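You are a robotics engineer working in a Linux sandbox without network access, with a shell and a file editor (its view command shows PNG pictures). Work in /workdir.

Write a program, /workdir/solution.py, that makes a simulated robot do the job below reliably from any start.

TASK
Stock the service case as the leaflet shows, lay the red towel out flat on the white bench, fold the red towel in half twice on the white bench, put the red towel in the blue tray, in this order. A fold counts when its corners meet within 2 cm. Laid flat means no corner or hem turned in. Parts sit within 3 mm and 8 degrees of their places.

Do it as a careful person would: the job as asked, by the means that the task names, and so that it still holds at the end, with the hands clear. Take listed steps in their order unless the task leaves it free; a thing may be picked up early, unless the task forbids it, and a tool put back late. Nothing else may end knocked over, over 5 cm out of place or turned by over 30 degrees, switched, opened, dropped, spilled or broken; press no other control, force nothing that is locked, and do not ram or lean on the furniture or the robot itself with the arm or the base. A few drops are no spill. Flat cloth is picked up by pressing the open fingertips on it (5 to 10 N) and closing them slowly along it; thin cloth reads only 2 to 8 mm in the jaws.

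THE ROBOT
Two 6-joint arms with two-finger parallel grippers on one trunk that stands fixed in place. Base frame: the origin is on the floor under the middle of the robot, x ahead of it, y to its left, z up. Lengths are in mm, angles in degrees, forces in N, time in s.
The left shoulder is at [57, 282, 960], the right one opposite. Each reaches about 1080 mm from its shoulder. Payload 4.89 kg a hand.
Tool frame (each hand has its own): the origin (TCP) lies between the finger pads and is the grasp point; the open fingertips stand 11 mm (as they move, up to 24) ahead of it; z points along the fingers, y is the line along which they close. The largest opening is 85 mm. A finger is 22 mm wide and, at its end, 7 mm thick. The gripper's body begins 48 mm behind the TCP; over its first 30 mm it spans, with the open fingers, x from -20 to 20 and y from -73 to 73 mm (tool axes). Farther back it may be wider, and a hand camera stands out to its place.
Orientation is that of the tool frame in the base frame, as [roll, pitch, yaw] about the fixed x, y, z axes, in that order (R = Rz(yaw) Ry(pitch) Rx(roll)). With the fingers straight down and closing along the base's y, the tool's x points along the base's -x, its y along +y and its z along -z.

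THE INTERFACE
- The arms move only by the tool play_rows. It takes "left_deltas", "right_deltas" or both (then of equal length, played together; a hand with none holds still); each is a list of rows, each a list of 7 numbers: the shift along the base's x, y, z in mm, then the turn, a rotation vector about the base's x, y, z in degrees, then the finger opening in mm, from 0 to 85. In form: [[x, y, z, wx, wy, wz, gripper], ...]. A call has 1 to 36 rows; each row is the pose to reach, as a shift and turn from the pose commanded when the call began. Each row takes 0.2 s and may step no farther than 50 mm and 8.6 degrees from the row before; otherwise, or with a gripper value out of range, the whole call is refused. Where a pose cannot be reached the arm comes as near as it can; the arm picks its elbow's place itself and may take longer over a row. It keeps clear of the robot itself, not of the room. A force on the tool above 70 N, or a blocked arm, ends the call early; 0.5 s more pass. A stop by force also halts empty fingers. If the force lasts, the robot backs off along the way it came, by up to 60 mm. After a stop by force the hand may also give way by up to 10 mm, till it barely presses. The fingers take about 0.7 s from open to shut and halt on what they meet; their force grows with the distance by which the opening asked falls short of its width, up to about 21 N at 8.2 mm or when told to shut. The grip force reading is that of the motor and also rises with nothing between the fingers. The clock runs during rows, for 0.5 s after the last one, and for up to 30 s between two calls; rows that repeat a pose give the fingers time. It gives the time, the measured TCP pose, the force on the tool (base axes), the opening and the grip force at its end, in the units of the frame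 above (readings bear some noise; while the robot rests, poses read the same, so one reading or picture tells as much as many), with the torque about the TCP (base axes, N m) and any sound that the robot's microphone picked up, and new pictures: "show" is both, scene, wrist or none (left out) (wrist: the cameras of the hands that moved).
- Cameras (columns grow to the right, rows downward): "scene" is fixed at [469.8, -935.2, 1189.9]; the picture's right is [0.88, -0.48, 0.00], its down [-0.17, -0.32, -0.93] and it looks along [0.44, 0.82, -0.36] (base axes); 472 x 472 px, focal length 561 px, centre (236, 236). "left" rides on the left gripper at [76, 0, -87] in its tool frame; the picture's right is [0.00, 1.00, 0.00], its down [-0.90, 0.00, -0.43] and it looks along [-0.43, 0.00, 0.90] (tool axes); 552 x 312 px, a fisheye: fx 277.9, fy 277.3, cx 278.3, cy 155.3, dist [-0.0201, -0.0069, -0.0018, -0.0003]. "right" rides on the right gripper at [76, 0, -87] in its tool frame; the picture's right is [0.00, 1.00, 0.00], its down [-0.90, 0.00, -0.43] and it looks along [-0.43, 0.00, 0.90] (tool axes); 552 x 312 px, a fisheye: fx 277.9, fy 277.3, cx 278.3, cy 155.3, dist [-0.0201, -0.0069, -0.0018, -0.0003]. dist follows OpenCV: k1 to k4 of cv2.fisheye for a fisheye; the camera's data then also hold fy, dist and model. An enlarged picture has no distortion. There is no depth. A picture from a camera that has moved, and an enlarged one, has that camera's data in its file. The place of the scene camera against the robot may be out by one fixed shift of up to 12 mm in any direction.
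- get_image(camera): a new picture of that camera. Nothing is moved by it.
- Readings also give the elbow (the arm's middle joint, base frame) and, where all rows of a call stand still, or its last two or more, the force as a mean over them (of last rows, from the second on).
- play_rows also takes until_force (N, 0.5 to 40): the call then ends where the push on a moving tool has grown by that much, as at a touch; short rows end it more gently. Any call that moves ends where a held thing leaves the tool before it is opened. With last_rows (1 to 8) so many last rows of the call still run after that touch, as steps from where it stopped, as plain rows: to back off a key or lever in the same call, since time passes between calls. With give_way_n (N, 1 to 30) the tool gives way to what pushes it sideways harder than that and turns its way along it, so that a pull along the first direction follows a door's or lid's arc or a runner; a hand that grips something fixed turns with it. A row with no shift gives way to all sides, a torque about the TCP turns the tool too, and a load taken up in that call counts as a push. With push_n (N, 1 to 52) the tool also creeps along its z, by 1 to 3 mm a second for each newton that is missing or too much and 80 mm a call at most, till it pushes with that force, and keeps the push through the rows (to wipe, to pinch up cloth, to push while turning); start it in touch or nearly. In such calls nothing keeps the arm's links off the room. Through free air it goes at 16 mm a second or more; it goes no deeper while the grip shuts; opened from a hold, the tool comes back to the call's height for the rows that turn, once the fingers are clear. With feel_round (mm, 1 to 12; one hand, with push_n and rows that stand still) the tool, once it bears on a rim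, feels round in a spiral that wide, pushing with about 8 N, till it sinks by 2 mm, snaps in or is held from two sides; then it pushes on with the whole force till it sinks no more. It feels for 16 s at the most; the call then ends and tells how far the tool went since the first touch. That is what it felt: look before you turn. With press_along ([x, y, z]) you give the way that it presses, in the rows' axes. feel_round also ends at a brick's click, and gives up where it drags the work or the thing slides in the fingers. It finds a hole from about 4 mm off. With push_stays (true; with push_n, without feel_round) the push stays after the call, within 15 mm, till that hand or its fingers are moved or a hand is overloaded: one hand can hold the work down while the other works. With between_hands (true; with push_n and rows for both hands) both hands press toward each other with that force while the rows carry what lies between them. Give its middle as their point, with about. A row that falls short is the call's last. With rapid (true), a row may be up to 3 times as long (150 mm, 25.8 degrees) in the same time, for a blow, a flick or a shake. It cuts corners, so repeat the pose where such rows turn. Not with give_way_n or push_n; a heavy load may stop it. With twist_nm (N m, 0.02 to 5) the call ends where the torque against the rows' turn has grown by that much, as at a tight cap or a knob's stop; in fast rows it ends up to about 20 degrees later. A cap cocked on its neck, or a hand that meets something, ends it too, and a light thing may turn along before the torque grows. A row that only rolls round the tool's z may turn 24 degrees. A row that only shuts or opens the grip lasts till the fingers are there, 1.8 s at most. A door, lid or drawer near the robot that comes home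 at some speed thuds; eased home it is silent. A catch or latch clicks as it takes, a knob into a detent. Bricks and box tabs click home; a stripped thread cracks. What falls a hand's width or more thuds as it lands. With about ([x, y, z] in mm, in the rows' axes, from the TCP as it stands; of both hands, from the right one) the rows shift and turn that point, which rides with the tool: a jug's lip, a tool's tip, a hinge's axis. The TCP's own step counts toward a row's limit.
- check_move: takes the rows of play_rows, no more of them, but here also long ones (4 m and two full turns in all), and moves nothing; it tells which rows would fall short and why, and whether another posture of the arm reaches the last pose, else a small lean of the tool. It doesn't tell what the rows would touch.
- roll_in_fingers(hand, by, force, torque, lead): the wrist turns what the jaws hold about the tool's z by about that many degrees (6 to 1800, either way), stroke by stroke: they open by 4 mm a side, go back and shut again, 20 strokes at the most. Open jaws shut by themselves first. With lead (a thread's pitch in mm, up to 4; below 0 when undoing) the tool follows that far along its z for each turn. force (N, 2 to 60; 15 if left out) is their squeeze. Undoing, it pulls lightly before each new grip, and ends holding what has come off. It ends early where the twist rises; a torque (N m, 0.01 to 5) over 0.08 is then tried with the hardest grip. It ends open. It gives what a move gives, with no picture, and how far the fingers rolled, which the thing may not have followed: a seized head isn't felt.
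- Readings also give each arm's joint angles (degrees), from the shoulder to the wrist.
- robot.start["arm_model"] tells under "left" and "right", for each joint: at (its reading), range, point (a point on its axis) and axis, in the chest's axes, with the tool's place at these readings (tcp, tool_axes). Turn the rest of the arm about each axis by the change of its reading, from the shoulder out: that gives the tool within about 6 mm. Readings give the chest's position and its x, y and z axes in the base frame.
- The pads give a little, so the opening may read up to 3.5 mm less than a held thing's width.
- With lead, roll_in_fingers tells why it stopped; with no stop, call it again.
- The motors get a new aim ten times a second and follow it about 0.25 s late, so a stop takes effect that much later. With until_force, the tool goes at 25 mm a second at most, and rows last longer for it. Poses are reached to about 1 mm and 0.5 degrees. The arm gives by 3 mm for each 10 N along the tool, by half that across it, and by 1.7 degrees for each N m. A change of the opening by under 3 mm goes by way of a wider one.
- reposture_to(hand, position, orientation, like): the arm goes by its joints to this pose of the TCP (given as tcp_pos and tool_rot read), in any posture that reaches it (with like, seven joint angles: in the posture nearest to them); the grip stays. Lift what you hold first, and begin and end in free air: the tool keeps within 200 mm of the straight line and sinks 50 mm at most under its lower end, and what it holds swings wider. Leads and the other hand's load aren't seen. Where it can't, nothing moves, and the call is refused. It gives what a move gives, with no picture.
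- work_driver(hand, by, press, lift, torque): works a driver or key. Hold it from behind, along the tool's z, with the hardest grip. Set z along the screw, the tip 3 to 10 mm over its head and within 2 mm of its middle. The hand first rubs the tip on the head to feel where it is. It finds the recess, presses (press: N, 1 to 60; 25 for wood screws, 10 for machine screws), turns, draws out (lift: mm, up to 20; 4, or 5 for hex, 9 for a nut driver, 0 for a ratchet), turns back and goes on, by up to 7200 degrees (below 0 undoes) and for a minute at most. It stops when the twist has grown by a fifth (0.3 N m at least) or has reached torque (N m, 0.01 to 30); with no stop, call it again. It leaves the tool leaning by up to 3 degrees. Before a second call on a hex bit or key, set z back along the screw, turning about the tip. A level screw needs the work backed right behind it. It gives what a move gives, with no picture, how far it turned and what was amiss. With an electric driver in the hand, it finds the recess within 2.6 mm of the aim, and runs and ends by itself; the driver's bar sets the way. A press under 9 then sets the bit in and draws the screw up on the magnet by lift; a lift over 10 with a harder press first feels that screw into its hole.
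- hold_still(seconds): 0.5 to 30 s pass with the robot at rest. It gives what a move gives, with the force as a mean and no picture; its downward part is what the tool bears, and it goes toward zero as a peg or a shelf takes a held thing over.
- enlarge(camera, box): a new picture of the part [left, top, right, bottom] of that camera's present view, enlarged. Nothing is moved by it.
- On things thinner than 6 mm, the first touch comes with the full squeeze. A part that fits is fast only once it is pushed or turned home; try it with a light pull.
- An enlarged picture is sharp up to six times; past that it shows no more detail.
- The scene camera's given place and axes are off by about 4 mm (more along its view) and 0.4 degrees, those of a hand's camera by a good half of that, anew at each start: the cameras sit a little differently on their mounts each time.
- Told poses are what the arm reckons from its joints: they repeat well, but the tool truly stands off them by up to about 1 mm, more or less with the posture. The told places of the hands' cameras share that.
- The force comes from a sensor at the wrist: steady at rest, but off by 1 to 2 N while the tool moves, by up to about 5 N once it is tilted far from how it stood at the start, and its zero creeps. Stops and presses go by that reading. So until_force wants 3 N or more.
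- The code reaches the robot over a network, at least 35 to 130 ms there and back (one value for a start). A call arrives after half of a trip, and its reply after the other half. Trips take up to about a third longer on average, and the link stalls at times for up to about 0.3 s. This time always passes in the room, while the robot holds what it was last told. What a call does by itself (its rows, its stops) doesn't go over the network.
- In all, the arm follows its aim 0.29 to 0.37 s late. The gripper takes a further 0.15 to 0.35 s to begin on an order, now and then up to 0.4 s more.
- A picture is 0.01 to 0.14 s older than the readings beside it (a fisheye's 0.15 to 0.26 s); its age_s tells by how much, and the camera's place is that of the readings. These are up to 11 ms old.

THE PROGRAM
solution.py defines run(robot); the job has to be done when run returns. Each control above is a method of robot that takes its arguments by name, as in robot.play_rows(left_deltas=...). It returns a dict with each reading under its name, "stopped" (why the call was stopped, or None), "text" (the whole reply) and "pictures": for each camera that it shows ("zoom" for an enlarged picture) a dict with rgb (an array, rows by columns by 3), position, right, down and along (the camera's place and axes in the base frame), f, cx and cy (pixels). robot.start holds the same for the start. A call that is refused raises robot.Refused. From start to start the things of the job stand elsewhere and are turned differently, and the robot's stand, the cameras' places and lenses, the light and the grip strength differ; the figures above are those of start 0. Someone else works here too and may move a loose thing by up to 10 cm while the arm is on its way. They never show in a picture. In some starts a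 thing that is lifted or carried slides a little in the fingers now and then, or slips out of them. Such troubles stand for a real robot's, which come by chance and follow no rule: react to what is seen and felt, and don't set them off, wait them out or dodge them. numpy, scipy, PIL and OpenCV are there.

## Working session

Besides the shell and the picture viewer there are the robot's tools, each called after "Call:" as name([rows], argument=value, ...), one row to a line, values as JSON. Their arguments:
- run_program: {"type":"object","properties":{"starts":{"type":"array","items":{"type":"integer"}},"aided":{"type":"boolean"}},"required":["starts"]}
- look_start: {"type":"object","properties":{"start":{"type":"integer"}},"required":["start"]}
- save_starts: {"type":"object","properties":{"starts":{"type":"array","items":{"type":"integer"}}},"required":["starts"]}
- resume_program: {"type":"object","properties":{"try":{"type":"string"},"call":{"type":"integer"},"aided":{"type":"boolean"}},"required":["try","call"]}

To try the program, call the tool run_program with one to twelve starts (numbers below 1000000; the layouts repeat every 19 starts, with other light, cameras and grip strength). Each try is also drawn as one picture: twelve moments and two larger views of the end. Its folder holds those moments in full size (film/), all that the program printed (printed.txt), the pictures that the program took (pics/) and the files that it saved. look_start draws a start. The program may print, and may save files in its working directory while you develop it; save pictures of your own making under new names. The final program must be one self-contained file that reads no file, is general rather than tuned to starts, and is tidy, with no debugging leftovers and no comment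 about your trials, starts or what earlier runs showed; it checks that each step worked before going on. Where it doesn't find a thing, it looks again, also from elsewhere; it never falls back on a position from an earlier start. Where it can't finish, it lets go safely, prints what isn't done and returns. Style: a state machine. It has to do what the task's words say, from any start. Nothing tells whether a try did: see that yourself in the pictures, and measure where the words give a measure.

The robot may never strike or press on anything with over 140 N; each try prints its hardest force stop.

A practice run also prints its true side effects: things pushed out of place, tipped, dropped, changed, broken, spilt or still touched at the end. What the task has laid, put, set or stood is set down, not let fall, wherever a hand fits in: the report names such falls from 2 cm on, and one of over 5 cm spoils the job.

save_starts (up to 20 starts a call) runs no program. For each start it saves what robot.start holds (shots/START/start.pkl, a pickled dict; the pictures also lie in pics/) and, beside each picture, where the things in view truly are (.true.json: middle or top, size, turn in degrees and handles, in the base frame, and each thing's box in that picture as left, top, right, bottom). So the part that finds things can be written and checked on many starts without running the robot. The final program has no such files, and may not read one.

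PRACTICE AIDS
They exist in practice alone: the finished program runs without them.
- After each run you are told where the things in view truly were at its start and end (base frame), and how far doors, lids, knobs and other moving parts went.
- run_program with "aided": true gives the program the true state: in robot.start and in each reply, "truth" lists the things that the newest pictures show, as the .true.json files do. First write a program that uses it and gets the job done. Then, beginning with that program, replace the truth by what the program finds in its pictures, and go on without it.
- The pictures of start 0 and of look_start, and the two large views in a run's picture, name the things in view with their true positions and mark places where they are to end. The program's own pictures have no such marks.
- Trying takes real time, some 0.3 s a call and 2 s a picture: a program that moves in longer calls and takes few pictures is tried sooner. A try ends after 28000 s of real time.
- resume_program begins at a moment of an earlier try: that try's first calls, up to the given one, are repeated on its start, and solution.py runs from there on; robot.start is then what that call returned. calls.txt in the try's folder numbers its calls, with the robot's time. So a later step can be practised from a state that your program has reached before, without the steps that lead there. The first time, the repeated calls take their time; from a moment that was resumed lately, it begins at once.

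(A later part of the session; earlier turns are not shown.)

```bash
cd /workdir && wc -l src/* && cat src/84_folding.py
```

```text
    86 src/10_geometry.py
   240 src/20_robot.py
   235 src/30_shapes.py
   232 src/40_vision.py
   151 src/50_finding.py
   172 src/55_scene.py
   322 src/60_stocking.py
   155 src/70_outline.py
   128 src/80_towel.py
   152 src/82_spreading.py
   165 src/84_folding.py
    68 src/86_tray.py
   255 src/90_job.py
  2361 total
# ---------------------------------------------------------------- folding the towel

OVERHANG = 18.0     # how far a hem is slid past the bench's edge to be taken
EDGE_GAP = 2.0      # between the bench's edge and the fingertips that take it
SCOOP_PITCH = 30.0
FOUR_LAYERS = 3.7   # the least opening of jaws that hold the twice folded towel whole


class Folder(TowelHands):
    """Moves that fold the towel and put it away. They take it by a hem that hangs over the bench's edge."""

    def __init__(self, rig, scene):
        super().__init__(rig, scene)
        self.open_side = 1    # where the corners of the twice folded towel lie: to the left (1) or right (-1)

    def bring_to_edge(self, outline, side, spots, overhang=OVERHANG, yaw=0.0):
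        """Slides the towel until one side hangs over the bench's edge. Returns the new outline."""
        left, right = outline.corners[side], outline.corners[(side + 1) % 4]
        angle = wrapped(90 - bearing(left - right))
        depth = np.percentile((outline.middle - outline.hem(side)) @ heading(-angle), 50)
        self.slide(spots, outline.middle, np.array([self.edge - overhang + depth, outline.middle[1]]), angle, yaw)
        return self.look()

    def overhanging_hem(self, outline):
        """The ends of the hem that hangs over the edge, for each hand."""
        near = outline.points[np.abs(outline.points[:, 0] - self.edge) < 8]
        if outline.points[:, 0].min() > self.edge - OVERHANG / 2:
            raise Trouble("the hem does not hang over the edge")
        ends = {}
        for hand, side in SIDE.items():
            y = side * (side * near[:, 1]).max()
            ends[hand] = np.array([outline.points[np.abs(outline.points[:, 1] - y) < 35, 0].min(), y])
        return ends

    def scoop(self, places, splay):
        """Takes the overhanging hem at these y, one finger coming up from below."""
        middle = np.mean(list(places.values()))
        for hand, y in places.items():
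            self.holds[hand] = shift(y=y - middle) @ turn(z=-SIDE[hand] * splay) @ turn(y=90) @ turn(z=SIDE[hand] * 90)

        def lower_finger_at(hand, back, height, gap):
            tips = shift(self.edge - EDGE_GAP - back, middle, self.level + height) @ turn(y=SCOOP_PITCH) @ self.holds[hand]
            return tips @ shift(0, np.sign(tips[2, 1]) * gap / 2, -fingertip(gap))

        rig, gap = self.rig, 60
        rig.go({hand: [lower_finger_at(hand, 35, z, gap) for z in (60, -38)] for hand in places}, grip=gap)
        rig.go({hand: [lower_finger_at(hand, 0, z, gap) for z in (-38, -1)] for hand in places}, speed=50)
        rig.play({hand: [(lower_finger_at(hand, 0, -1, g), g) for g in [*np.linspace(50, 0, 6), 0, 0, 0, 0, 0]]
                  for hand in places})
        if any(rig.gap(hand) < 0.5 for hand in places):
            self.slip_out()
            raise Trouble("the hem did not come between the fingers")
        return middle

    def slip_out(self, gap=22.0):
        """Lifts the upper finger and draws the lower one out, at first along the hem, which then cannot follow."""
        rig = self.rig
        tips = {hand: rig.pose(hand) @ shift(z=fingertip(0)) for hand in self.holds}
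        rig.play({hand: [(pose @ shift(0, np.sign(pose[2, 1]) * g / 2, -fingertip(g)), g)
                         for g in (gap / 2, gap, gap, gap, gap)] for hand, pose in tips.items()})
        rig.go({hand: [shift(y=SIDE[hand] * 20) @ rig.pose(hand) @ shift(z=-back) for back in (14, 45)]
                for hand in tips}, speed=60)
        self.holds.clear()

    def bottom_corner(self, hand, expected):
        """Where a corner of the part that already lies on the bench is."""
        middle = np.append(expected, self.level + 2)
        plan = Plan(middle, 60.0, middle[2], 1.0)
        patches = plan.patches(plan.cover([self.rig.look_at(hand, middle, 70)], "red"), 25)
        if not patches:
            raise Trouble("the lower corner of the fold is not to be seen")
        points = np.vstack(patches)
        return points[(points @ (-1, SIDE[hand])).argmax()]

    def fold(self, outline, depth):
        """Lifts the towel by its overhanging hem, lays half of it down and brings the hem back over that half.

        The lower half is drawn up over the bench's edge, so that its corners cannot turn under.
        """
        edge, ends = self.edge, self.overhanging_hem(outline)
        width = ends["left"][1] - ends["right"][1]
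        y = self.scoop({hand: end[1] - SIDE[hand] * 17 for hand, end in ends.items()}, 15)
        log("layers", [self.rig.gap(hand) for hand in HANDS])
        self.carry([(edge + 12, y, 50, 35, 0), (edge + 100, y, 0.55 * depth, 70, 0),
                    (edge + 160, y, depth + 12, 85, 0), (edge - 40, y, depth + 5, 85, 0)], rest=4)
        self.carry([(edge - 35, y, depth - 65, 85, 0), (edge + 50, y, depth - 65, 85, 0),
                    (edge + 115 + depth / 2, y, depth / 2 - 30, 85, 0)], speed=70)
        self.carry([(edge + 60 + 0.3 * depth, y, 0.4 * depth - 5, 70, 0), (edge + 94, y, 72, 60, 0)], speed=70, rest=1)
        snap("back")
        in_jaws = {hand: np.clip(edge - EDGE_GAP - end[0], OVERHANG - EDGE_GAP - 3, 30) for hand, end in ends.items()}
        corners = {hand: self.bottom_corner(hand, (edge + 40, y + side * width / 2)) for hand, side in SIDE.items()}
        for short, height in ((12, 32), (3, 19), (-1, 13)):
            left, right = (corners[hand] + (in_jaws[hand] + short, 0) for hand in HANDS)
            log("fold", left, right)
            self.carry([(*(left + right) / 2, height, 48, bearing(left - right) - 90)], speed=60, rest=1)
            if short > 0:
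                # The lower half may be drawn along as the fold closes.
                for hand, corner in corners.items():
                    corner[0] = min(corner[0], self.bottom_corner(hand, corner)[0])
        self.slip_out()

    def near_hem_to_edge(self, outline):
        right, _, _, left = outline.corners
        across = unit(left - right)
        ahead = 48 * heading(bearing(across) - 90)
        return self.bring_to_edge(outline, 3, {"left": left + ahead - 58 * across, "right": right + ahead + 58 * across})

    def quarter_turn(self, outline, side):
        """Turns the open towel, pressing on a diagonal, until its left (1) or right (-1) hem lies near the edge."""
        spots = {hand: outline.middle + SIDE[hand] * 115 * heading(outline.yaw + 90 - 45 * side) for hand in HANDS}
        self.bring_to_edge(outline, 1 + side, spots, -10, 45 * side)

    def lay_afresh(self, outline):
        """Lifts the towel by its near hem, so that the far corners fall open, and lays it down toward the robot."""
        depth = TOWEL_SIDES[int(outline.sides[3] < TOWEL_SIDES.mean())]
        ends = self.overhanging_hem(self.near_hem_to_edge(outline))
        y = self.scoop({hand: end[1] - SIDE[hand] * 17 for hand, end in ends.items()}, 15)
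        far, lane = self.edge + 12 + depth, self.scene.lane
        self.carry([(self.edge + 12, y, 50, 35, 0), (self.edge + 100, y, 0.55 * depth, 70, 0),
                    (self.edge + 160, y, depth + 12, 70, 0), (far + 25, lane, depth - 5, 40, 0)], rest=5)
        snap("hang")
        self.carry([(far - 40, lane, depth - 45, 45, 0), (far - depth / 2 - 10, lane, depth / 2 - 20, 55, 0),
                    (self.edge + 50, lane, 25, 48, 0), (self.edge + 28, lane, 9, 48, 0)], speed=70, rest=1)
        snap("laid")
        self.slip_out()
        self.scene.towel = np.array([far - depth / 2, lane])

    def fold_first(self, outline):
        self.fold(self.near_hem_to_edge(outline), outline.length)

    def fold_second(self, outline):
        """Turns the strip end-on to the edge, the nearer arm taking the far end, and folds it."""
        side, spots = 3, {nearer_hand(outline.middle): outline.middle}
        if outline.width > outline.length:
            self.open_side = SIDE[nearer_hand(outline.middle)]
            side, end = 1 - self.open_side, (outline.width / 2 - 42) * heading(outline.yaw + 90)
            spots = {hand: outline.middle + SIDE[hand] * end for hand in HANDS}
        self.fold(self.bring_to_edge(outline, side, spots), outline.sides.max())

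    def open_side_to_edge(self, outline):
        """Slides the twice folded towel until the longer of its open sides hangs over the edge."""
        side = 3 if outline.sides[3] > outline.sides[0] else 1 + self.open_side
        return self.bring_to_edge(outline, side, {nearer_hand(outline.middle): outline.middle})

    def put_in_tray(self, outline):
        """Lays the folded towel in the tray, which stands near. Tells whether it did: not if a layer falls short."""
        y = self.scoop({hand: end[1] - SIDE[hand] * 20 for hand, end in self.overhanging_hem(outline).items()}, 15)
        log("layers", [self.rig.gap(hand) for hand in HANDS])
        if any(self.rig.gap(hand) < FOUR_LAYERS for hand in HANDS):
            self.slip_out()
            return False
        tray, depth = self.scene.tray, outline.length
        yaw = wrapped(bearing(tray[:3, 1]), 180)

        def over_tray(ahead, height, pitch):
            return (*(tray[:2, 3] + ahead * heading(yaw)), height, pitch, yaw)

        self.carry([(self.edge + 12, y, 50, 35, 0), (self.edge + 70, y, depth + 45, 75, 0),
                    over_tray(depth / 2 - 5, depth + 45, 75)], rest=3); snap("over")
        self.carry([over_tray(depth / 2 - 5, depth - 5, 75), over_tray(5, 0.65 * depth, 60),
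                    over_tray(30 - depth / 2, 0.3 * depth, 50), over_tray(21 - depth / 2, 20, 42)], speed=50); snap("down")
        self.slip_out(18)
        return True
```

```bash
cd /workdir && cat src/90_job.py src/86_tray.py
```

```text
# ---------------------------------------------------------------- the state machine

STEPS = ("stocking the service case", "laying the towel out flat", "the first fold", "the second fold",
         "putting the towel in the tray", "sliding the tray back to its place")
STOCKED, FLAT, FOLDED_ONCE, FOLDED_TWICE, IN_TRAY, TIDY = range(1, len(STEPS) + 1)


class Job:
    """Each state is a method that does one step, checks it and returns the next state."""

    def __init__(self, robot):
        self.troubles = (Trouble, robot.Refused)
        self.rig = Rig(robot)
        self.scene = Scene(self.rig)
        self.stocker, self.spreader, self.folder, self.tray = (
            skill(self.rig, self.scene) for skill in (Stocker, Spreader, Folder, TrayMover))
        self.progress = 0      # how many of the steps are done
        self.part = None       # the part that is being stocked
        self.outline = None    # of the towel, as last seen
        self.sides = None      # that the flat or folded towel should have by now
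        self.smoothings = 0    # how often it was turned or laid afresh since it was last lifted by a tip
        # For each state: how often it may be entered, and the state that follows when it meets trouble.
        self.rules = {
            self.survey: (16, self.survey),
            self.take_part: (40, self.put_part_back),
            self.inspect_part: (20, self.survey),
            self.stand_part_up: (14, self.put_part_back),
            self.seat_part: (20, self.put_part_back),
            self.put_part_back: (12, self.survey),
            self.check_seat: (20, self.survey),
            self.make_room: (10, self.make_room),
            self.spread_towel: (40, self.regain_towel),
            self.take_first_tip: (20, self.regain_towel),
            self.take_far_corner: (40, self.regain_towel),
            self.take_next_corner: (20, self.regain_towel),
            self.open_towel: (12, self.regain_towel),
            self.regain_towel: (16, self.set_towel_down),
            self.smooth_towel: (16, self.set_towel_down),
            self.turn_towel: (24, self.take_first_tip),
            self.check_towel: (32, self.make_room),
            self.fold_once: (6, self.set_towel_down),
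            self.fold_again: (6, self.set_towel_down),
            self.ready_towel: (6, self.set_towel_down),
            self.fetch_tray: (8, self.fetch_tray),
            self.fill_tray: (4, self.set_towel_down),
            self.set_towel_down: (12, self.set_towel_down),
            self.give_up: (2, self.give_up),
            self.return_tray: (4, self.return_tray),
            self.withdraw: (2, self.withdraw),
        }

    def run(self, state):
        visits = Counter()
        endings = {self.give_up: self.return_tray, self.return_tray: self.withdraw, self.withdraw: None}
        while state:
            visits[state] += 1
            limit, after_trouble = self.rules[state]
            note_state(self, state)
            try:
                state = state() if visits[state] <= limit else endings.get(state, self.give_up)
            except self.troubles as trouble:
                print(f"{state.__name__}: {trouble}"); log("TROUBLE", trouble); snap("trouble")
                state = after_trouble
        print("The job is done." if self.progress == TIDY else "Not done: " + "; ".join(STEPS[self.progress:]))

    def survey(self):
        scene = self.scene
        views = scene.sweep()
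        if scene.bench is None:
            scene.measure_bench(views)
        missing = scene.identify(views)
        if missing:
            raise Trouble("not found: " + ", ".join(missing))
        self.stocker.visit_case()
        return self.take_part

    def take_part(self):
        self.part = next((part for part in self.scene.parts if not part.seated), None)
        if self.part is None:
            self.progress = STOCKED
            return self.make_room
        if self.part.doubtful:
            return self.inspect_part
        self.stocker.choose_grasp(self.part)
        return self.seat_part if self.stocker.pick(self.part) else self.survey

    def inspect_part(self):
        if not self.stocker.inspect(self.part):
            return self.survey
        self.part.doubtful = not is_upright(self.part.pose)
        return self.stand_part_up if self.part.doubtful else self.take_part

    def stand_part_up(self):
        self.stocker.choose_turning_grasp(self.part)
        if not self.stocker.pick(self.part):
            return self.survey
        self.stocker.set_down(self.part)
        return self.inspect_part

    def seat_part(self):
        stocker, part = self.stocker, self.part
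        stocker.carry(part)
        if not stocker.insert(part):
            raise Trouble(f"the {part.name} does not go into its seat")
        stocker.release(part)
        stocker.sight_seat(part)
        return self.take_part if part.seated else self.check_seat

    def put_part_back(self):
        self.stocker.set_down(self.part)
        return self.check_seat

    def check_seat(self):
        self.stocker.visit_case()
        self.stocker.sight_seat(self.part)
        return self.survey if self.part.doubtful else self.take_part

    def make_room(self):
        scene = self.scene
        scene.lane = max(placed(scene.case, CASE.points)[:, 1].max() + 205, 30)
        self.tray.sight()
        rim = placed(scene.tray, TRAY.points)
        if ((rim[:, 0] < scene.edge + 395) & (np.abs(rim[:, 1] - scene.lane) < 215)).any():
            y = max(scene.tray[1, 3], min(scene.case[1, 3] + 495, scene.bench[1, 3] + BENCH_HALF[1] - 130))
            self.tray.slide_to(shift(scene.edge + 500, y, scene.bench[2, 3]) @ turn(z=90))
        return self.spread_towel

    def spread_towel(self):
        self.outline = self.spreader.look()
        snap("look")
        if self.smoothings > 6 or not self.outline.is_mostly_open():
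            return self.take_first_tip
        return self.smooth_towel if self.outline.offers_near_hem() else self.turn_towel

    def take_first_tip(self):
        self.spreader.take_any_tip(self.spreader.look())
        self.smoothings = 0
        return self.take_far_corner

    def take_far_corner(self):
        spreader = self.spreader
        if len(spreader.holds) == 2:
            spreader.let_older_go()
        for least_quality in (0.4, 0, 0):
            direction, outline = spreader.draw_out(), spreader.look()
            if spreader.take_corner(outline, [tip for tip in outline.tips() if tip.quality > least_quality], direction):
                spreader.stretch(DIAGONAL_HOLD)
                return self.take_next_corner if spreader.holds_diagonal() else self.take_far_corner
        return self.set_towel_down

    def take_next_corner(self):
        spreader = self.spreader
        spreader.lay_doubled()
        spreader.let_older_go()
        outline = spreader.look()
        if not spreader.take_corner(outline, outline.upper_corners(), 0):
            return self.take_far_corner
        spreader.stretch(HEM_HOLD)
        return self.open_towel if spreader.holds_hem() else self.take_far_corner

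    def open_towel(self):
        self.spreader.lay_open()
        return self.spread_towel

    def regain_towel(self):
        self.spreader.free_hands()
        return self.take_far_corner if self.spreader.holds else self.spread_towel

    def smooth_towel(self):
        self.smoothings += 1
        self.folder.lay_afresh(self.outline)
        self.progress, self.sides = FLAT, TOWEL_SIDES
        return self.check_towel

    def turn_towel(self):
        """A quarter turn, after which the worst corner will hang free; a curl that hung in vain comes between the jaws."""
        self.smoothings += 1
        bluntness = self.outline.bluntness()
        hems = (1, 1, -1, -1) if bluntness.max() > FLAP else (1, -1, 1, -1)
        self.folder.quarter_turn(self.outline, hems[bluntness.argmax()])
        return self.spread_towel

    def check_towel(self):
        progress, self.progress = self.progress, STOCKED
        self.outline = self.folder.look()
        snap("flat" if progress == FLAT else "folded")
        flaw = self.outline.flaw(self.sides, progress > FLAT)
        if progress == FLAT and self.outline.is_mostly_open():
            if flaw or (self.smoothings < 3 and self.outline.is_curled()):
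                return self.turn_towel
        if flaw:
            raise Trouble(f"{STEPS[progress - 1]} went wrong: {flaw}")
        self.progress = progress
        return {FLAT: self.fold_once, FOLDED_ONCE: self.fold_again, FOLDED_TWICE: self.ready_towel}[progress]

    def fold_once(self):
        self.folder.fold_first(self.outline)
        self.progress, self.sides = FOLDED_ONCE, (self.outline.width, self.outline.length / 2)
        return self.check_towel

    def fold_again(self):
        self.folder.fold_second(self.outline)
        self.progress, self.sides = FOLDED_TWICE, np.sort((self.outline.length, self.outline.width)) / (1, 2)
        return self.check_towel

    def ready_towel(self):
        self.outline = self.folder.open_side_to_edge(self.outline)
        snap("ready")
        return self.fetch_tray

    def fetch_tray(self):
        scene = self.scene
        self.tray.sight()
        self.tray.slide_to(shift(self.outline.points[:, 0].max() + 120, scene.lane, scene.bench[2, 3]) @ turn(z=90))
        return self.fill_tray

    def fill_tray(self):
        if not self.folder.put_in_tray(self.folder.look()):
            print("fill_tray: a layer of the folded towel falls short")
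            self.progress = STOCKED
            return self.make_room
        snap("in tray")
        if not self.tray.holds_towel():
            raise Trouble("the towel does not lie within the tray")
        self.progress = IN_TRAY
        return self.return_tray

    def set_towel_down(self):
        self.folder.set_down()
        return self.check_towel if self.progress >= FLAT else self.spread_towel

    def give_up(self):
        if self.part:
            self.stocker.set_down(self.part)
        self.folder.set_down()
        return self.return_tray

    def return_tray(self):
        if self.tray.home is not None:
            self.tray.sight()
            self.tray.slide_to(self.tray.home)
        if self.progress == IN_TRAY:
            self.progress = TIDY
        snap("end")
        return self.withdraw

    def withdraw(self):
        self.rig.set_grip(HANDS, 40.0)
        for hand in HANDS:
            self.rig.park(hand)


def run(robot):
    job = Job(robot)
    job.run(job.survey)
# ---------------------------------------------------------------- the tray

class TrayMover:
    """Slides the tray out of the towel's way, within reach of both hands, and back to its place."""

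    def __init__(self, rig, scene):
        self.rig, self.scene = rig, scene
        self.home = None    # where the tray stood before it was first moved

    def sight(self):
        """Sees where the tray is now. Returns the picture."""
        rig, scene, middle = self.rig, self.scene, self.scene.tray[:3, 3]
        hand = nearer_hand(middle)
        rig.park(other_hand(hand))
        goal = rig.raised(hand, tool_pose(middle - (120, 0, 0), 0, 12), BENCH_HEIGHT + 290)
        rig.travel({hand: goal}, BENCH_HEIGHT + 170, WIDE_OPEN)
        view = rig.look_at(hand, middle, 230)
        if not scene.find_tray([view]):
            scene.find_tray(scene.sweep())
            raise Trouble("the tray is not where it was")
        return view

    def choose_grasp(self, way):
        """A hand, and its pose on one of the short walls, that can follow the tray along this way."""
        wall = TRAY.pieces[0].half[0] - 2
        for lean, along, hand, end, facing in itertools.product(range(0, 41, 4), (0, 50), HANDS, (1, -1), (1, -1)):
            tips = (end * wall, -facing * along, 9 + PAD_HALF_WIDTH * np.sin(np.radians(lean)))
            grasp = tool_pose(tips, 90 * facing, lean) @ shift(z=-fingertip(4))
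            if all(self.rig.arm[hand].slack(pose @ grasp) > 3 for pose in way):
                log("tray grasp", lean, along, hand, end, facing)
                return hand, grasp
        raise Trouble("the tray is out of reach")

    def slide_to(self, goal):
        """Slides the tray from where it was just seen, passing nearer the robot than what stands beside it."""
        rig, tray = self.rig, self.scene.tray
        goal = goal @ turn(z=180 * (goal[:3, 0] @ tray[:3, 0] < 0))
        nearer, farther = sorted((tray, goal), key=lambda pose: pose[0, 3])
        way = [tray, shift(x=max(nearer[0, 3] - farther[0, 3], -140)) @ farther, goal]
        hand, grasp = self.choose_grasp(way)
        rig.park(other_hand(hand))
        rig.travel({hand: shift(z=32) @ tray @ grasp}, CLEAR_HEIGHT, 20.0)
        if rig.move({hand: tray @ grasp}, speed=25, until_force=8):
            raise Trouble("the fingers met the tray's rim")
        rig.set_grip([hand], 0)
        if not 0.8 < rig.gap(hand) < 9:
            raise Trouble("the tray's wall is not in the fingers")
        self.home = tray if self.home is None else self.home
        self.scene.tray = goal
        rig.move({hand: [shift(z=0.7) @ pose @ grasp for pose in way[1:]]}, speed=80, rest=1)
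        rig.set_grip([hand], 14)
        rig.go({hand: shift(z=50) @ rig.pose(hand)}, speed=100)
        self.sight()
        if length((self.scene.tray - goal)[:2, 3]) > 15:
            raise Trouble("the tray did not follow the hand")

    def holds_towel(self):
        """Looks whether the folded towel lies within the tray's walls."""
        view, tray = self.sight(), self.scene.tray
        plan = Plan(tray[:3, 3], 190.0, tray[2, 3] + 10)
        patches = plan.patches(plan.cover([view], "red"), 0.19 * TOWEL_SIDES.prod())
        if not patches:
            return False
        inside = placed(inverse(tray), np.pad(patches[0], ((0, 0), (0, 1))))[:, :2]
        log("in tray", inside.min(0), inside.max(0), cv2.contourArea(np.float32(inside)))
        return (np.abs(inside) < np.add(TRAY.pieces[0].half, 4)).all()
```

```bash
cd /workdir && cat src/70_outline.py src/80_towel.py src/82_spreading.py
```

```text
# ---------------------------------------------------------------- seeing the towel

TOWEL_SIDES = np.array([297.0, 350.0])
TURNED_IN = 12.0    # a corner or a hem that falls short by more than this
CURLED = 9.0        # a smaller fault that is still worth another try at smoothing
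FLAP = 18.0         # a corner that falls this short is folded, and the jaws would only crease it


@dataclass
class Tip:
    """A place where the towel's outline juts out."""
    point: np.ndarray
    inward: float    # bearing from there into the cloth
    angle: float     # between its two hems
    blunt: float     # how much is missing to a sharp point
    quality: float   # 1 for a true corner that lies flat, toward 0 for anything else
    runs: dict       # how far its left (1) and right (-1) hem run straight


class Outline:
    """The patch that the towel covers on the bench, from what two cameras show of it."""

    def __init__(self, plan, covers, shade):
        self.plan, self.shade = plan, shade
        covers = [cv2.morphologyEx(np.uint8(cover), cv2.MORPH_CLOSE, disc(3)) for cover in covers]
        both, either = np.min(covers, 0), np.max(covers, 0)
        points = max(plan.patches(both, 0), key=lambda patch: cv2.contourArea(np.float32(patch)))[::-1]
        points = ndimage.gaussian_filter1d(points, 1.2, axis=0, mode="wrap")
        way = np.r_[0, np.cumsum(length(np.diff(points, axis=0)))]
        self.points = np.stack([np.interp(np.arange(way[-1]), way, column) for column in points.T], 1)
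        self.area = cv2.contourArea(np.float32(self.points))
        self.middle = self.points.mean(0)
        self.depth = cv2.distanceTransform(either, cv2.DIST_L2, 3) * plan.cell
        self.parallax = self.read(self.depth, self.points)
        self.yaw = wrapped(cv2.minAreaRect(np.float32(self.points))[2], 90)
        # Counterclockwise: near right, far right, far left, near left.
        self.corner_indices = [int((self.points @ heading(self.yaw + a)).argmax()) for a in (-135, -45, 45, 135)]
        self.corners = self.points[self.corner_indices]
        self.sides = length(np.roll(self.corners, -1, 0) - self.corners)
        self.length, self.width = self.sides.reshape(2, 2).max(0)    # away from the robot, and across

    def read(self, sheet, points):
        return ndimage.map_coordinates(sheet.T, np.moveaxis(self.plan.to_cells(points), -1, 0), order=1)

    def tip(self, index, span=(8, 38)):
        """Judges the outline round one of its points by the straight lines that run toward it."""
        middles, directions, runs, crooked = [], [], {}, 0.0
        for sense in (1, -1):
            run = self.points.take(index + sense * np.arange(*span), 0, mode="wrap")
            _, spread, axes = np.linalg.svd(run - run.mean(0), full_matrices=False)
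            middles.append(run.mean(0))
            directions.append(axes[0] * np.sign(axes[0] @ (run[-1] - run[0])))
            crooked += spread[1] / np.sqrt(len(run))
            onward = self.points.take(index + sense * np.arange(span[1], 100), 0, mode="wrap")
            runs[-sense] = span[1] + np.cumprod(np.abs((onward - middles[-1]) @ axes[1]) < 5).sum()
        angle = (bearing(directions[1]) - bearing(directions[0])) % 360
        along = np.linalg.lstsq(np.stack([directions[0], -directions[1]], 1), middles[1] - middles[0], rcond=None)[0]
        blunt = length(self.points - (middles[0] + along[0] * directions[0])).min()
        lifted = self.parallax.take(index + np.arange(-20, 21), mode="wrap").mean()
        faults = np.array([(angle - 90) / 18, blunt / 5, crooked / 2, lifted / 7])
        return Tip(self.points[index], bearing(directions[0]) + angle / 2, angle, blunt, 1 / (1 + faults @ faults), runs)

    def tips(self):
        ahead, behind = (np.roll(self.points, -step, 0) - self.points for step in (18, -18))
        angle = np.degrees(np.arctan2(behind[:, 1], behind[:, 0]) - np.arctan2(ahead[:, 1], ahead[:, 0])) % 360
        sharpest = (angle == ndimage.minimum_filter1d(angle, 51, mode="wrap")) & (angle < 145)
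        return [self.tip(index) for index in np.flatnonzero(sharpest)]

    def fine_lines(self, line, angle, offsets):
        """How much darker than the cloth on either side a line is, when moved by each offset along the angle."""
        before, on, after = (self.read(self.shade, line[:, None] + np.outer(offsets + aside, heading(angle)))
                             for aside in (-3, 0, 3))
        return np.median(before + after - 2 * on, 0) / on.mean()

    def overlap(self, tip):
        """How clearly a hem of this corner is seen to run on, as a fine line, over another layer."""
        clearest = 0.0
        for hem, slant in itertools.product((1, -1), np.arange(-7, 7.1, 0.7)):
            angle = tip.inward + hem * tip.angle / 2 + slant
            line = tip.point + np.outer(np.arange(20, 210, 2), heading(angle))
            line = line[self.read(self.depth, line) > 14][:24]
            if len(line) == 24:
                clearest = max(clearest, np.abs(self.fine_lines(line, angle + 90, np.arange(-5, 6))).max())
        return clearest

    def upper_corners(self):
        """The flat corners that belong to the upper layer of the doubled towel."""
        corners = [tip for tip in self.tips() if tip.quality > 0.18 and abs(wrapped(tip.inward - 180)) < 50]
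        overlaps = [self.overlap(tip) * min(tip.quality / 0.35, 1) for tip in corners]
        log("overlaps", np.array(overlaps) * 100)
        if max(overlaps, default=0) > 0.035:
            return [corners[np.argmax(overlaps)]]
        return [tip for tip in corners if tip.quality > 0.35 and min(tip.runs.values()) > 90]

    def hem(self, side):
        """The outline from one corner to the next."""
        first, last = self.corner_indices[side], self.corner_indices[(side + 1) % 4]
        return self.points.take(np.arange(first, first + (last - first) % len(self.points) + 1), 0, mode="wrap")

    def dent(self, side):
        """How far a hem falls short of the straight line between its corners."""
        hem = self.hem(side)
        return ((hem - hem[0]) @ heading(bearing(hem[-1] - hem[0]) + 90)).max()

    def bluntness(self):
        """How much of each corner is missing, judged by its two hems and, more leniently, by the rectangle round all."""
        bounds = np.array([(self.points @ heading(self.yaw + a)).max() for a in range(-180, 180, 45)])
        shortfalls = (bounds[::2] + np.roll(bounds[::2], -1)) / np.sqrt(2) - bounds[1::2]
        return np.maximum([self.tip(index, (38, 120)).blunt for index in self.corner_indices], shortfalls - 8)

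    def skew(self):
        """By how much the two diagonals differ."""
        return np.ptp(length(self.corners[:2] - self.corners[2:]))

    def is_curled(self):
        """Whether the very tip of a corner seems not to lie flat."""
        return max(self.bluntness().max(), self.skew()) > CURLED

    def is_staggered(self):
        """Whether the hem of the top layer is seen well short of a near corner."""
        for corner, hem, slant in itertools.product((0, 3), (1, -1), range(-4, 5)):
            angle = bearing(self.corners[(corner + hem) % 4] - self.corners[corner]) + slant
            line = self.corners[corner] + np.outer(np.arange(20, 80, 2), heading(angle))
            offsets = np.arange(10, 45)
            darkness = self.fine_lines(line, angle + 90 * hem, offsets)
            if darkness.max() > 0.06 and offsets[darkness.argmax()] + 50 * np.radians(slant) * hem > 14:
                return True
        return False

    def is_mostly_open(self):
        return self.area > 0.85 * TOWEL_SIDES.prod()

    def offers_near_hem(self):
        """Whether one whole hem lies toward the robot."""
        log("near hem", self.area / 1000, self.sides[3], self.bluntness(), self.dent(3))
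        return (np.abs(TOWEL_SIDES - 10 - self.sides[3]).min() < 20
                and self.bluntness()[[0, 3]].max() < FLAP and self.dent(3) < TURNED_IN)

    def flaw(self, sides, folded):
        """What keeps the towel from being a neat rectangle with these sides; None if nothing does."""
        opposite = self.sides.reshape(2, 2)
        excess = opposite - np.sort(sides)[np.argsort(opposite.mean(0))]
        log("outline", self.area / 1000, self.sides, self.bluntness(), np.array([self.dent(side) for side in range(4)]), self.skew(), excess.mean(0), self.corners.ravel())
        too_small = excess.min() < -2 * TURNED_IN or (folded and excess.mean(0).min() < -TURNED_IN)
        if too_small or excess.mean(0).max() > 9 or self.skew() > 30:
            return "it has not the size and shape that it should have"
        if self.bluntness().max() > (16 if folded else TURNED_IN):
            return "a corner is turned in"
        if max(self.dent(side) for side in range(4)) > TURNED_IN:
            return "a hem is turned in"
        if folded and self.is_staggered():
            return "its corners do not meet"
        return None


# ---------------------------------------------------------------- handling the towel

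class TowelHands:
    """Moves that spreading and folding have in common."""

    def __init__(self, rig, scene):
        self.rig, self.scene = rig, scene
        self.holds = scene.towel_holds

    @property
    def edge(self):
        return self.scene.edge

    @property
    def level(self):
        return self.scene.bench[2, 3]

    def look(self):
        """Looks at the towel with the free hands raised. Returns its outline."""
        rig, hands = self.rig, [hand for hand in HANDS if hand not in self.holds]
        for _ in range(4):
            middle = np.array([self.edge + 185, self.scene.towel[1], self.level + 2])
            rig.travel({hand: tool_pose((self.edge + 5, SIDE[hand] * max(SIDE[hand] * middle[1] + 190, -30),
                                         self.level + 450), 0, 12) for hand in hands}, self.level + 150, 8.0)
            plan = Plan(middle, np.array([250, 300]), middle[2], 1.0)
            covers = []
            for hand in hands:
                view = rig.look_at(hand, middle + grid(1, 1) * (215, 265, 0), 0)
                red, shown = plan.lay(view, view.mask("red"))
                covers.append(np.where(shown, red, np.nan))
            covers = np.nan_to_num(np.where(np.isnan(covers), covers[::-1], covers)) > 0.5
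            if not plan.patches(np.uint8(covers.all(0)), 6000):
                if self.holds or not self.scene.find_towel(self.scene.sweep()):
                    break
                continue
            outline = Outline(plan, covers, plan.lay(view, view.rgb[..., 0])[0])
            self.scene.towel = outline.middle
            if self.holds or np.abs(outline.points[:, 1] - middle[1]).max() < 270:
                return outline
        raise Trouble("the towel is not where it was")

    def pressing_pose(self, hand, point, yaw, gap, height=2.0, tilt=np.eye(4)):
        """The tool pose with both fingertips just over the bench round a point; None if out of reach."""
        pose = self.rig.arm[hand].reaching(shift(*point, self.level) @ tilt @ tool_pose((0, 0, 0), yaw), gap, True)
        if pose is None:
            return None
        tips = [(x, y, fingertip(gap)) for x in (-PAD_HALF_WIDTH, PAD_HALF_WIDTH) for y in (-gap / 2 - 7, gap / 2 + 7)]
        return shift(z=self.level + height - placed(pose, tips)[:, 2].min()) @ pose

    def come_down(self, poses, gap):
        for hand in set(HANDS) - set(poses) - set(self.holds):
            self.rig.park(hand)
        self.rig.travel({hand: shift(z=32) @ pose for hand, pose in poses.items()}, self.level + 130, gap)
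        self.rig.move(poses, speed=25, until_force=8)

    def slide(self, spots, pivot, goal, angle, yaw, gap=WIDE_OPEN):
        """Presses on the cloth at spots and slides it so that the pivot comes to the goal, turned by the angle.

        The hands end at this yaw, and go half the way back as they rise, so that no arm stays under the other.
        """
        steps = int((length(goal - pivot) + 2.5 * abs(angle)) / 7) + 5
        tracks = {hand: [] for hand in spots}
        for share, (hand, spot) in itertools.product(np.linspace(0, 1, steps), spots.items()):
            point = pivot + share * (goal - pivot) + turn(z=share * angle)[:2, :2] @ (spot - pivot)
            facing = yaw + (share - 1) * angle
            # The nearer hand leans back, out of the other arm's way.
            lean = np.clip(pivot[0] + share * (goal - pivot)[0] - point[0], 0, max(abs(angle) - 2 * abs(yaw), 0)) / 4
            tilt = turn(*(-lean * heading(facing + 90)))
            tracks[hand].append((self.pressing_pose(hand, point, facing, gap, 5.0, tilt), gap))
            if tracks[hand][-1][0] is None:
                raise Trouble("the towel is out of reach")
        self.come_down({hand: track[0][0] for hand, track in tracks.items()}, gap)
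        for first in range(0, steps, 28):
            self.rig.play({hand: [(shift(z=self.rig.pose(hand)[2, 3] - track[first][0][2, 3]) @ pose, gap)
                                  for pose, _ in track[:1] * 6 * (first == 0) + (track + track[-1:])[first:first + 29]]
                           for hand, track in tracks.items()}, push_n=4)
        self.rig.go({hand: shift(z=40) @ self.rig.pose(hand) for hand in spots}, speed=100)
        self.rig.go({hand: self.rig.raised(hand, track[steps // 2][0], self.level + 80) for hand, track in tracks.items()})

    def check_held(self):
        if any(self.rig.gap(hand) < 0.5 for hand in self.holds):
            raise Trouble("the towel is not in the fingers")

    def tool_poses(self, way):
        """Each hand's tool poses for stations of the held hem: x, y, height over the bench, pitch, yaw."""
        goals = {hand: [self.rig.arm[hand].reaching(shift(x, y, self.level + z) @ turn(z=yaw) @ turn(y=pitch) @ hold)
                        for x, y, z, pitch, yaw in way] for hand, hold in self.holds.items()}
        if any(pose is None for poses in goals.values() for pose in poses):
            raise Trouble("the towel cannot be taken that far")
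        return goals

    def carry(self, way, speed=90.0, rest=0):
        self.rig.go(self.tool_poses(way), speed, rest=rest)
        self.check_held()

    def let_go(self, hands):
        rig = self.rig
        rig.set_grip(hands, 30.0, steps=2)
        for hand in hands:
            del self.holds[hand]
        rig.go({hand: rig.raised(hand, rig.pose(hand), rig.pose(hand)[2, 3] + 50) for hand in hands}, speed=80)

    def free_hands(self):
        """Parts arms that have come in each other's way, and opens hands that have lost the cloth."""
        rig = self.rig
        if "meet the other arm" in rig.reading["text"]:
            for hand in set(HANDS) - set(self.holds):
                aside = shift(y=SIDE[hand] * 60) @ rig.pose(hand)
                if self.scene.room(aside, rig.gap(hand)) > 10:
                    rig.move({hand: aside}, speed=100)
        empty = [hand for hand in self.holds if rig.grip[hand] > 0 or rig.gap(hand) < 0.5]
        if empty:
            self.let_go(empty)

    def set_down(self):
        """Lowers whatever the hands hold of the towel onto the free part of the bench and lets go."""
        self.free_hands()
        if not self.holds:
            return
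        tips = {hand: self.rig.pose(hand) @ shift(z=fingertip(0)) for hand in self.holds}
        middle = np.mean([pose[:3, 3] for pose in tips.values()], 0)
        for hand, pose in tips.items():
            self.holds[hand] = tool_pose((*(pose[:2, 3] - middle[:2]), 0), bearing(-pose[:3, 0]))
        self.scene.towel = np.array([self.edge + 170, self.scene.lane + 30])
        self.carry([(*middle[:2], 300, 0, 0), (*self.scene.towel, 400, 0, 0), (*self.scene.towel, 40, 0, 0)])
        self.let_go(list(self.holds))


# ---------------------------------------------------------------- spreading the towel

PINCH_GAP = 40.0
PINCH_ALONG, PINCH_ASIDE = 25.0, 10.5    # from a corner to the middle of its pinch: along one hem, and in from it
STRETCH_HEIGHT = 350.0
DIAGONAL_HOLD, HEM_HOLD = 100.0, 155.0    # bearing from the left hand's corner into the cloth; mirrored for the right


class Spreader(TowelHands):
    """Moves that lay the towel out flat. They take it by pinching up its corners, one hand after the other."""

    def __init__(self, rig, scene):
        super().__init__(rig, scene)
        self.span = None    # between the fingertips when the towel is just taut
        self.drop = None    # how far the towel hangs down from the hand that took it last
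        self.twists = {}    # each hand's yaw, counted from the bearing of its corner into the cloth
        self.tip_ranks = itertools.cycle((0, 1, 0, 2))
        self.trailing_holds = itertools.cycle((100, 105, 150, 65))

    def plan_pinch(self, hand, tip, hem):
        """How to pinch a corner along its left (1) or right (-1) hem, the way that cloth folds best.

        Returns the hand, its pose, its twist and the direction from the outer finger to the inner one; else None.
        """
        along = tip.inward + hem * np.clip(tip.angle, 40, 100) / 2
        middle = tip.point + PINCH_ALONG * heading(along) + PINCH_ASIDE * heading(along - 90 * hem)
        for sense in (SIDE[hand], -SIDE[hand]):
            pose = self.pressing_pose(hand, middle, along + 90 * sense, PINCH_GAP, tilt=turn(*-heading(along + 90)))
            if pose is not None and middle[0] > self.edge + 10 and self.scene.room(pose, PINCH_GAP) > 3 and all(
                    self.rig.arms_apart({hand: pose, other: self.rig.pose(other)}) for other in self.holds):
                return hand, pose, 45 * hem + 90 * sense, heading(along)
        return None

    def plan_pinches(self, hands, tips):
        """The best pinch for each tip that can be reached: where it can, along the hem that lies free farther."""
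        pinches = []
        for tip in tips:
            ways = sorted(itertools.product(hands, (1, -1)), key=lambda way: (
                -SIDE[way[0]] * (tip.point[1] + 100), -tip.runs[way[1]] - 8 * way[1] * SIDE[way[0]]))
            pinches += itertools.islice(filter(None, (self.plan_pinch(hand, tip, hem) for hand, hem in ways)), 1)
        return pinches

    def pinch(self, hand, pose, twist, along):
        """Presses on the cloth and closes the outer finger toward the inner one."""
        rig = self.rig
        self.come_down({hand: pose}, PINCH_GAP)
        gaps = [PINCH_GAP] * 3 + [*np.linspace(PINCH_GAP, 0, 10), 0, 0]
        self.holds[hand], self.twists[hand] = tool_pose((0, 0, 0)), twist
        rig.play({hand: [(shift(*(along * (PINCH_GAP - gap) / 2)) @ rig.pose(hand), gap) for gap in gaps]}, push_n=6)
        rig.go({hand: shift(z=8) @ rig.pose(hand)}, speed=40)
        log("twist", hand, twist); snap("pinched")
        if rig.gap(hand) < 1.7:
            self.let_go([hand])
            raise Trouble("the pinch caught too little cloth")

    def take_any_tip(self, outline):
        """Pinches a tip of the lying towel, not always the same one."""
        pinches = self.plan_pinches(HANDS, sorted(outline.tips(), key=lambda tip: -tip.quality))
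        if not pinches:
            raise Trouble("the towel shows no tip to take")
        self.drop = length(TOWEL_SIDES) - 85
        self.pinch(*pinches[next(self.tip_ranks) % len(pinches)])

    def take_corner(self, outline, tips, direction):
        """Pinches, with the free hand, the tip that best juts out in this direction. Tells whether there was one."""
        outward = heading(direction)
        tips = [tip for tip in tips if tip.point @ outward > (outline.points @ outward).max() - 60]
        log("free", [(np.int_(t.point), int(t.inward), round(float(t.quality), 2), [int(r) for r in t.runs.values()]) for t in outline.tips() if t.point @ outward > (outline.points @ outward).max() - 60], len(tips))
        tips.sort(key=lambda tip: -tip.point @ outward - 80 * tip.quality)
        pinches = self.plan_pinches([other_hand(*self.holds)], tips)
        if pinches:
            self.pinch(*pinches[0])
            self.drop = length(TOWEL_SIDES) - 42
        else:
            held = self.rig.pose(*self.holds)[:3, 3]
            self.drop = np.clip(length(outline.points - held[:2]).max() + 0.7 * (held[2] - self.level), 260, 420)
        return bool(pinches)

    def let_older_go(self):
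        self.let_go(list(self.holds)[:1])

    def set_holds(self, inward, span=0.0):
        """Sets how the held corners are turned and how far apart they are."""
        for hand in self.holds:
            yaw = np.clip(wrapped(self.twists[hand] - SIDE[hand] * inward), -120, 120)
            self.holds[hand] = tool_pose((0, SIDE[hand] * span / 2, 0), yaw)

    def draw_out(self):
        """Lets the towel hang from one hand and trails its lowest corner onto the bench. Returns where that points."""
        (hand,) = self.holds
        rig, side, lane = self.rig, SIDE[hand], self.scene.lane
        first = min(lane + 90 - side * 190, 290)
        way = [(self.edge + 120 + np.clip((y - lane) / 5, -55, 15), y, z, 0, 0) for y, z in (
            (first, 455), (first, self.drop + 15), (first + side * 290, self.drop - 95),
            (first + side * (self.drop + 45), 150))]
        self.set_holds(next(self.trailing_holds))
        rig.park(other_hand(hand))
        rig.go({hand: rig.raised(hand, rig.pose(hand), self.level + 340)}, speed=150)
        self.carry(way[:1], speed=130, rest=2)
        snap("hang")
        self.carry(way[1:], speed=100)
        self.scene.towel = np.array([self.edge + 120, first + side * 280])
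        return -90 * side

    def stretch(self, inward):
        """Lifts the towel and moves the hands apart until it begins to pull."""
        def pull_at(span):
            self.set_holds(inward, span)
            self.carry([(self.edge + 110, self.scene.lane, STRETCH_HEIGHT, 0, 0)], speed=120, rest=2)
            return (rig.force("right") - rig.force("left"))[1] / 2

        rig = self.rig
        left, right = (placed(rig.pose(hand), fingertip(0) * UP) for hand in HANDS)
        span = max(length(left - right) - 40, 160)
        rig.go({hand: rig.raised(hand, rig.pose(hand), self.level + 170) for hand in HANDS}, speed=120)
        slack_pull = pull_at(span)
        while span < length(TOWEL_SIDES) - 75:
            span += 10
            pull = pull_at(span) - slack_pull
            log("pull", span, pull)
            if pull > 1.0:
                break
        snap("stretched")
        self.span = span - 5

    def holds_diagonal(self):
        return self.span > length(TOWEL_SIDES) - 102

    def holds_hem(self):
        return TOWEL_SIDES.min() - 125 < self.span < TOWEL_SIDES.max() - 35

    def lay_doubled(self):
        """Lays the towel down as it hangs from its diagonal, its free corners pointing away."""
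        self.set_holds(DIAGONAL_HOLD, self.span)
        way = (340, 260), (340, 205), (130, 105), (45, 15), (40, 4)
        self.carry([(self.edge + x, self.scene.lane, z, 0, 0) for x, z in way], speed=90)
        self.scene.towel = np.array([self.edge + 170, self.scene.lane])

    def lay_open(self):
        """Draws the hanging towel up over the bench's edge, which smooths it, and lays the held hem down."""
        depth = TOWEL_SIDES[int(self.span + 90 < TOWEL_SIDES.mean())]
        end, lane = self.edge + TOWEL_SIDES.max() - 10, self.scene.lane
        for inward in (HEM_HOLD, HEM_HOLD + 20):
            self.set_holds(inward, self.span)
            if all(self.scene.room(poses[0], PINCH_GAP) > 12 for poses in self.tool_poses([(end, lane, 0, 0, 0)]).values()):
                break
        self.carry([(self.edge - 40, lane, STRETCH_HEIGHT, 0, 0)], speed=100, rest=2)
        self.carry([(self.edge - 30, lane, depth - 130, 0, 0)], speed=100, rest=2)
        self.carry([(self.edge + 150, lane, 0.34 * depth, 0, 0), (end - 20, lane, 22, 0, 0), (end, lane, 12, 0, 0)], speed=80)
        self.let_go(HANDS)
```

```bash
cd /workdir && ls dev && cat dev/mk.sh dev/res.sh dev/var.sh dev/folds.py dev/fresh.py && ls runs | tail -40
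```

```text
_all.py
aided1.py
base.py
bias.py
callof.py
cloth0.py
collect.py
crop.py
drawn.py
drop.py
e1.py
e10.py
e11.py
e12.py
e13.py
e2.py
e3.py
e4.py
e5.py
e6.py
e6lib.py
e7.py
e8.py
e9.py
ed.py
f1.py
fal.sh
fallen.py
final.py
final_v1.py
final_v2.py
final_v3.py
flats.py
folds.py
fresh.py
hook.py
last.sh
layouts.py
lib.py
looks.py
meas_case.py
meas_parts.py
mk.sh
mont.py
names.py
outl.py
ps.sh
res.sh
resume.py
show.py
slides.py
snaps.py
src_056
src_068
src_069
src_071
src_075
src_079
t1.py
t10.py
t11.py
t12.py
t13.py
t14.py
t15.py
t16.py
t17.py
t18.py
t19.py
t2.py
t20.py
t21.py
t3.py
t4.py
t5.py
t6.py
t7.py
t8.py
t9.py
tail.py
tl.sh
towel_only.py
trayv.py
turnplan.py
var.sh
vs.py
zs.py
#!/bin/sh
cd /workdir; cat src/*.py dev/hook.py "$@" dev/tail.py > solution.py; python3 -c "import ast;ast.parse(open('solution.py').read())"
#!/bin/sh
# res.sh run call [state]
cd /workdir; echo "
def run(robot):
    job,state=resume_job(robot,'$1',$2,'$3' or None); job.run(state)" > /tmp/res.py; dev/mk.sh /tmp/res.py
#!/bin/sh
# var.sh run call stopstate 'sed-expr'...
cd /workdir; r=$1; c=$2; s=$3; shift 3
echo "
def run(robot):
    job,state=resume_job(robot,'$r',$c)
    while state!=job.$s: note_state(job,state); state=state()
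    for l in open('log.txt'):
        if \"'[[\" in l and l.split()[2] in ('in','folded','flat','patted'): print(l.split(' ',2)[2].strip()[:110])" > /tmp/res.py; dev/mk.sh /tmp/res.py
for e in "$@"; do cp solution.py /tmp/b.py; sed -i "$e" solution.py; cmp -s solution.py /tmp/b.py && echo "NO CHANGE $e"; done; true
import sys,glob,re,numpy as np,ast
for d in sorted(glob.glob('/workdir/runs/'+sys.argv[1]+'*'),key=lambda d:int(d.split('start')[1])):
    out=[]; o=''
    for l in open(d+'/log.txt'):
        w=l.split()
        if w[2]=='outline' and out: o=[np.int_(np.round(np.array(x.split(),float))).tolist() for x in re.findall(r'\[(.*?)\]',l)[:3]]; out[-1]+=str([o[0],max(o[1]),max(o[2])]).replace(' ','')
        if w[2] in('folded','flat','end') and "'[[" in l:
            C=np.array(ast.literal_eval(l.split("'")[1])); D=np.sort([np.linalg.norm(C[i]-C[j]) for i in range(4) for j in range(i)]); D=D[D<80]
            out.append('%s %s %s'%(w[2],np.int_(D[-2:]).tolist() if len(D) else (C[:,2]-741).tolist(),''))
    print(d.split('start')[1],' | '.join(out))
def fresh_job(robot, run):
    """A Job at a resumed moment of a run that left no states."""
    import os
    start=_pk.load(open('/workdir/shots/%s/start.pkl'%run.split('start')[1],'rb')); now=dict(robot.start)
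    robot.start.update(start); job=Job(robot); rig=job.rig; rig.reading=now; sc=job.scene
    f='/workdir/runs/%s/fresh.pkl'%run
    if os.path.exists(f):
        a,b=_pk.load(open(f,'rb')); sc.__dict__.update(a); rig.mount_error=b
    else:
        views=sc.sweep(); sc.measure_bench(views); sc.find_case(views); sc.find_tray(views); sc.find_towel(views)
        sc.lane=max(placed(sc.case,CASE.points)[:,1].max()+205,30)
        _pk.dump(({k:getattr(sc,k) for k in 'bench case tray edge towel lane'.split()},rig.mount_error),open('fresh.pkl','wb'))
    for p in sc.parts: p.seated,p.pose=True,sc.case@shift(*p.seat)
    job.progress=STOCKED
    return job
def corner_state(job,tag=''):
    o=job.folder.look(); C=np.array(_T['red towel']['own_corners'])
    C=np.array([C[length(C[:,:2]-c).argmin()] for c in o.corners])
    print(tag,'blunt',np.array([o.tip(i,(38,120)).blunt for i in o.corner_indices]),'z',C[:,2]-741,'true sides',length(np.roll(C,-1,0)-C),_T['red towel']['lies_open'])
    return o
def closeup(job,hand,point):
    rig=job.rig; rig.travel({hand:tool_pose((point[0]-40,point[1],860),0,10)},860,85.); rig.look_at(hand,np.append(point,745),35)
070_start135
071_start73
071_start74
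071_start75
071_start78
071_start79
071_start81
071_start82
071_start83
071_start90
071_start94
072_start83
073_start83
074_start75
075_start76
075_start77
075_start80
075_start84
075_start85
075_start86
075_start87
075_start88
075_start89
075_start91
076_start84
077_start84
078_start84
079_start138
079_start139
079_start140
079_start141
079_start143
079_start147
079_start148
079_start149
079_start150
079_start151
079_start154
079_start155
081_start155
```

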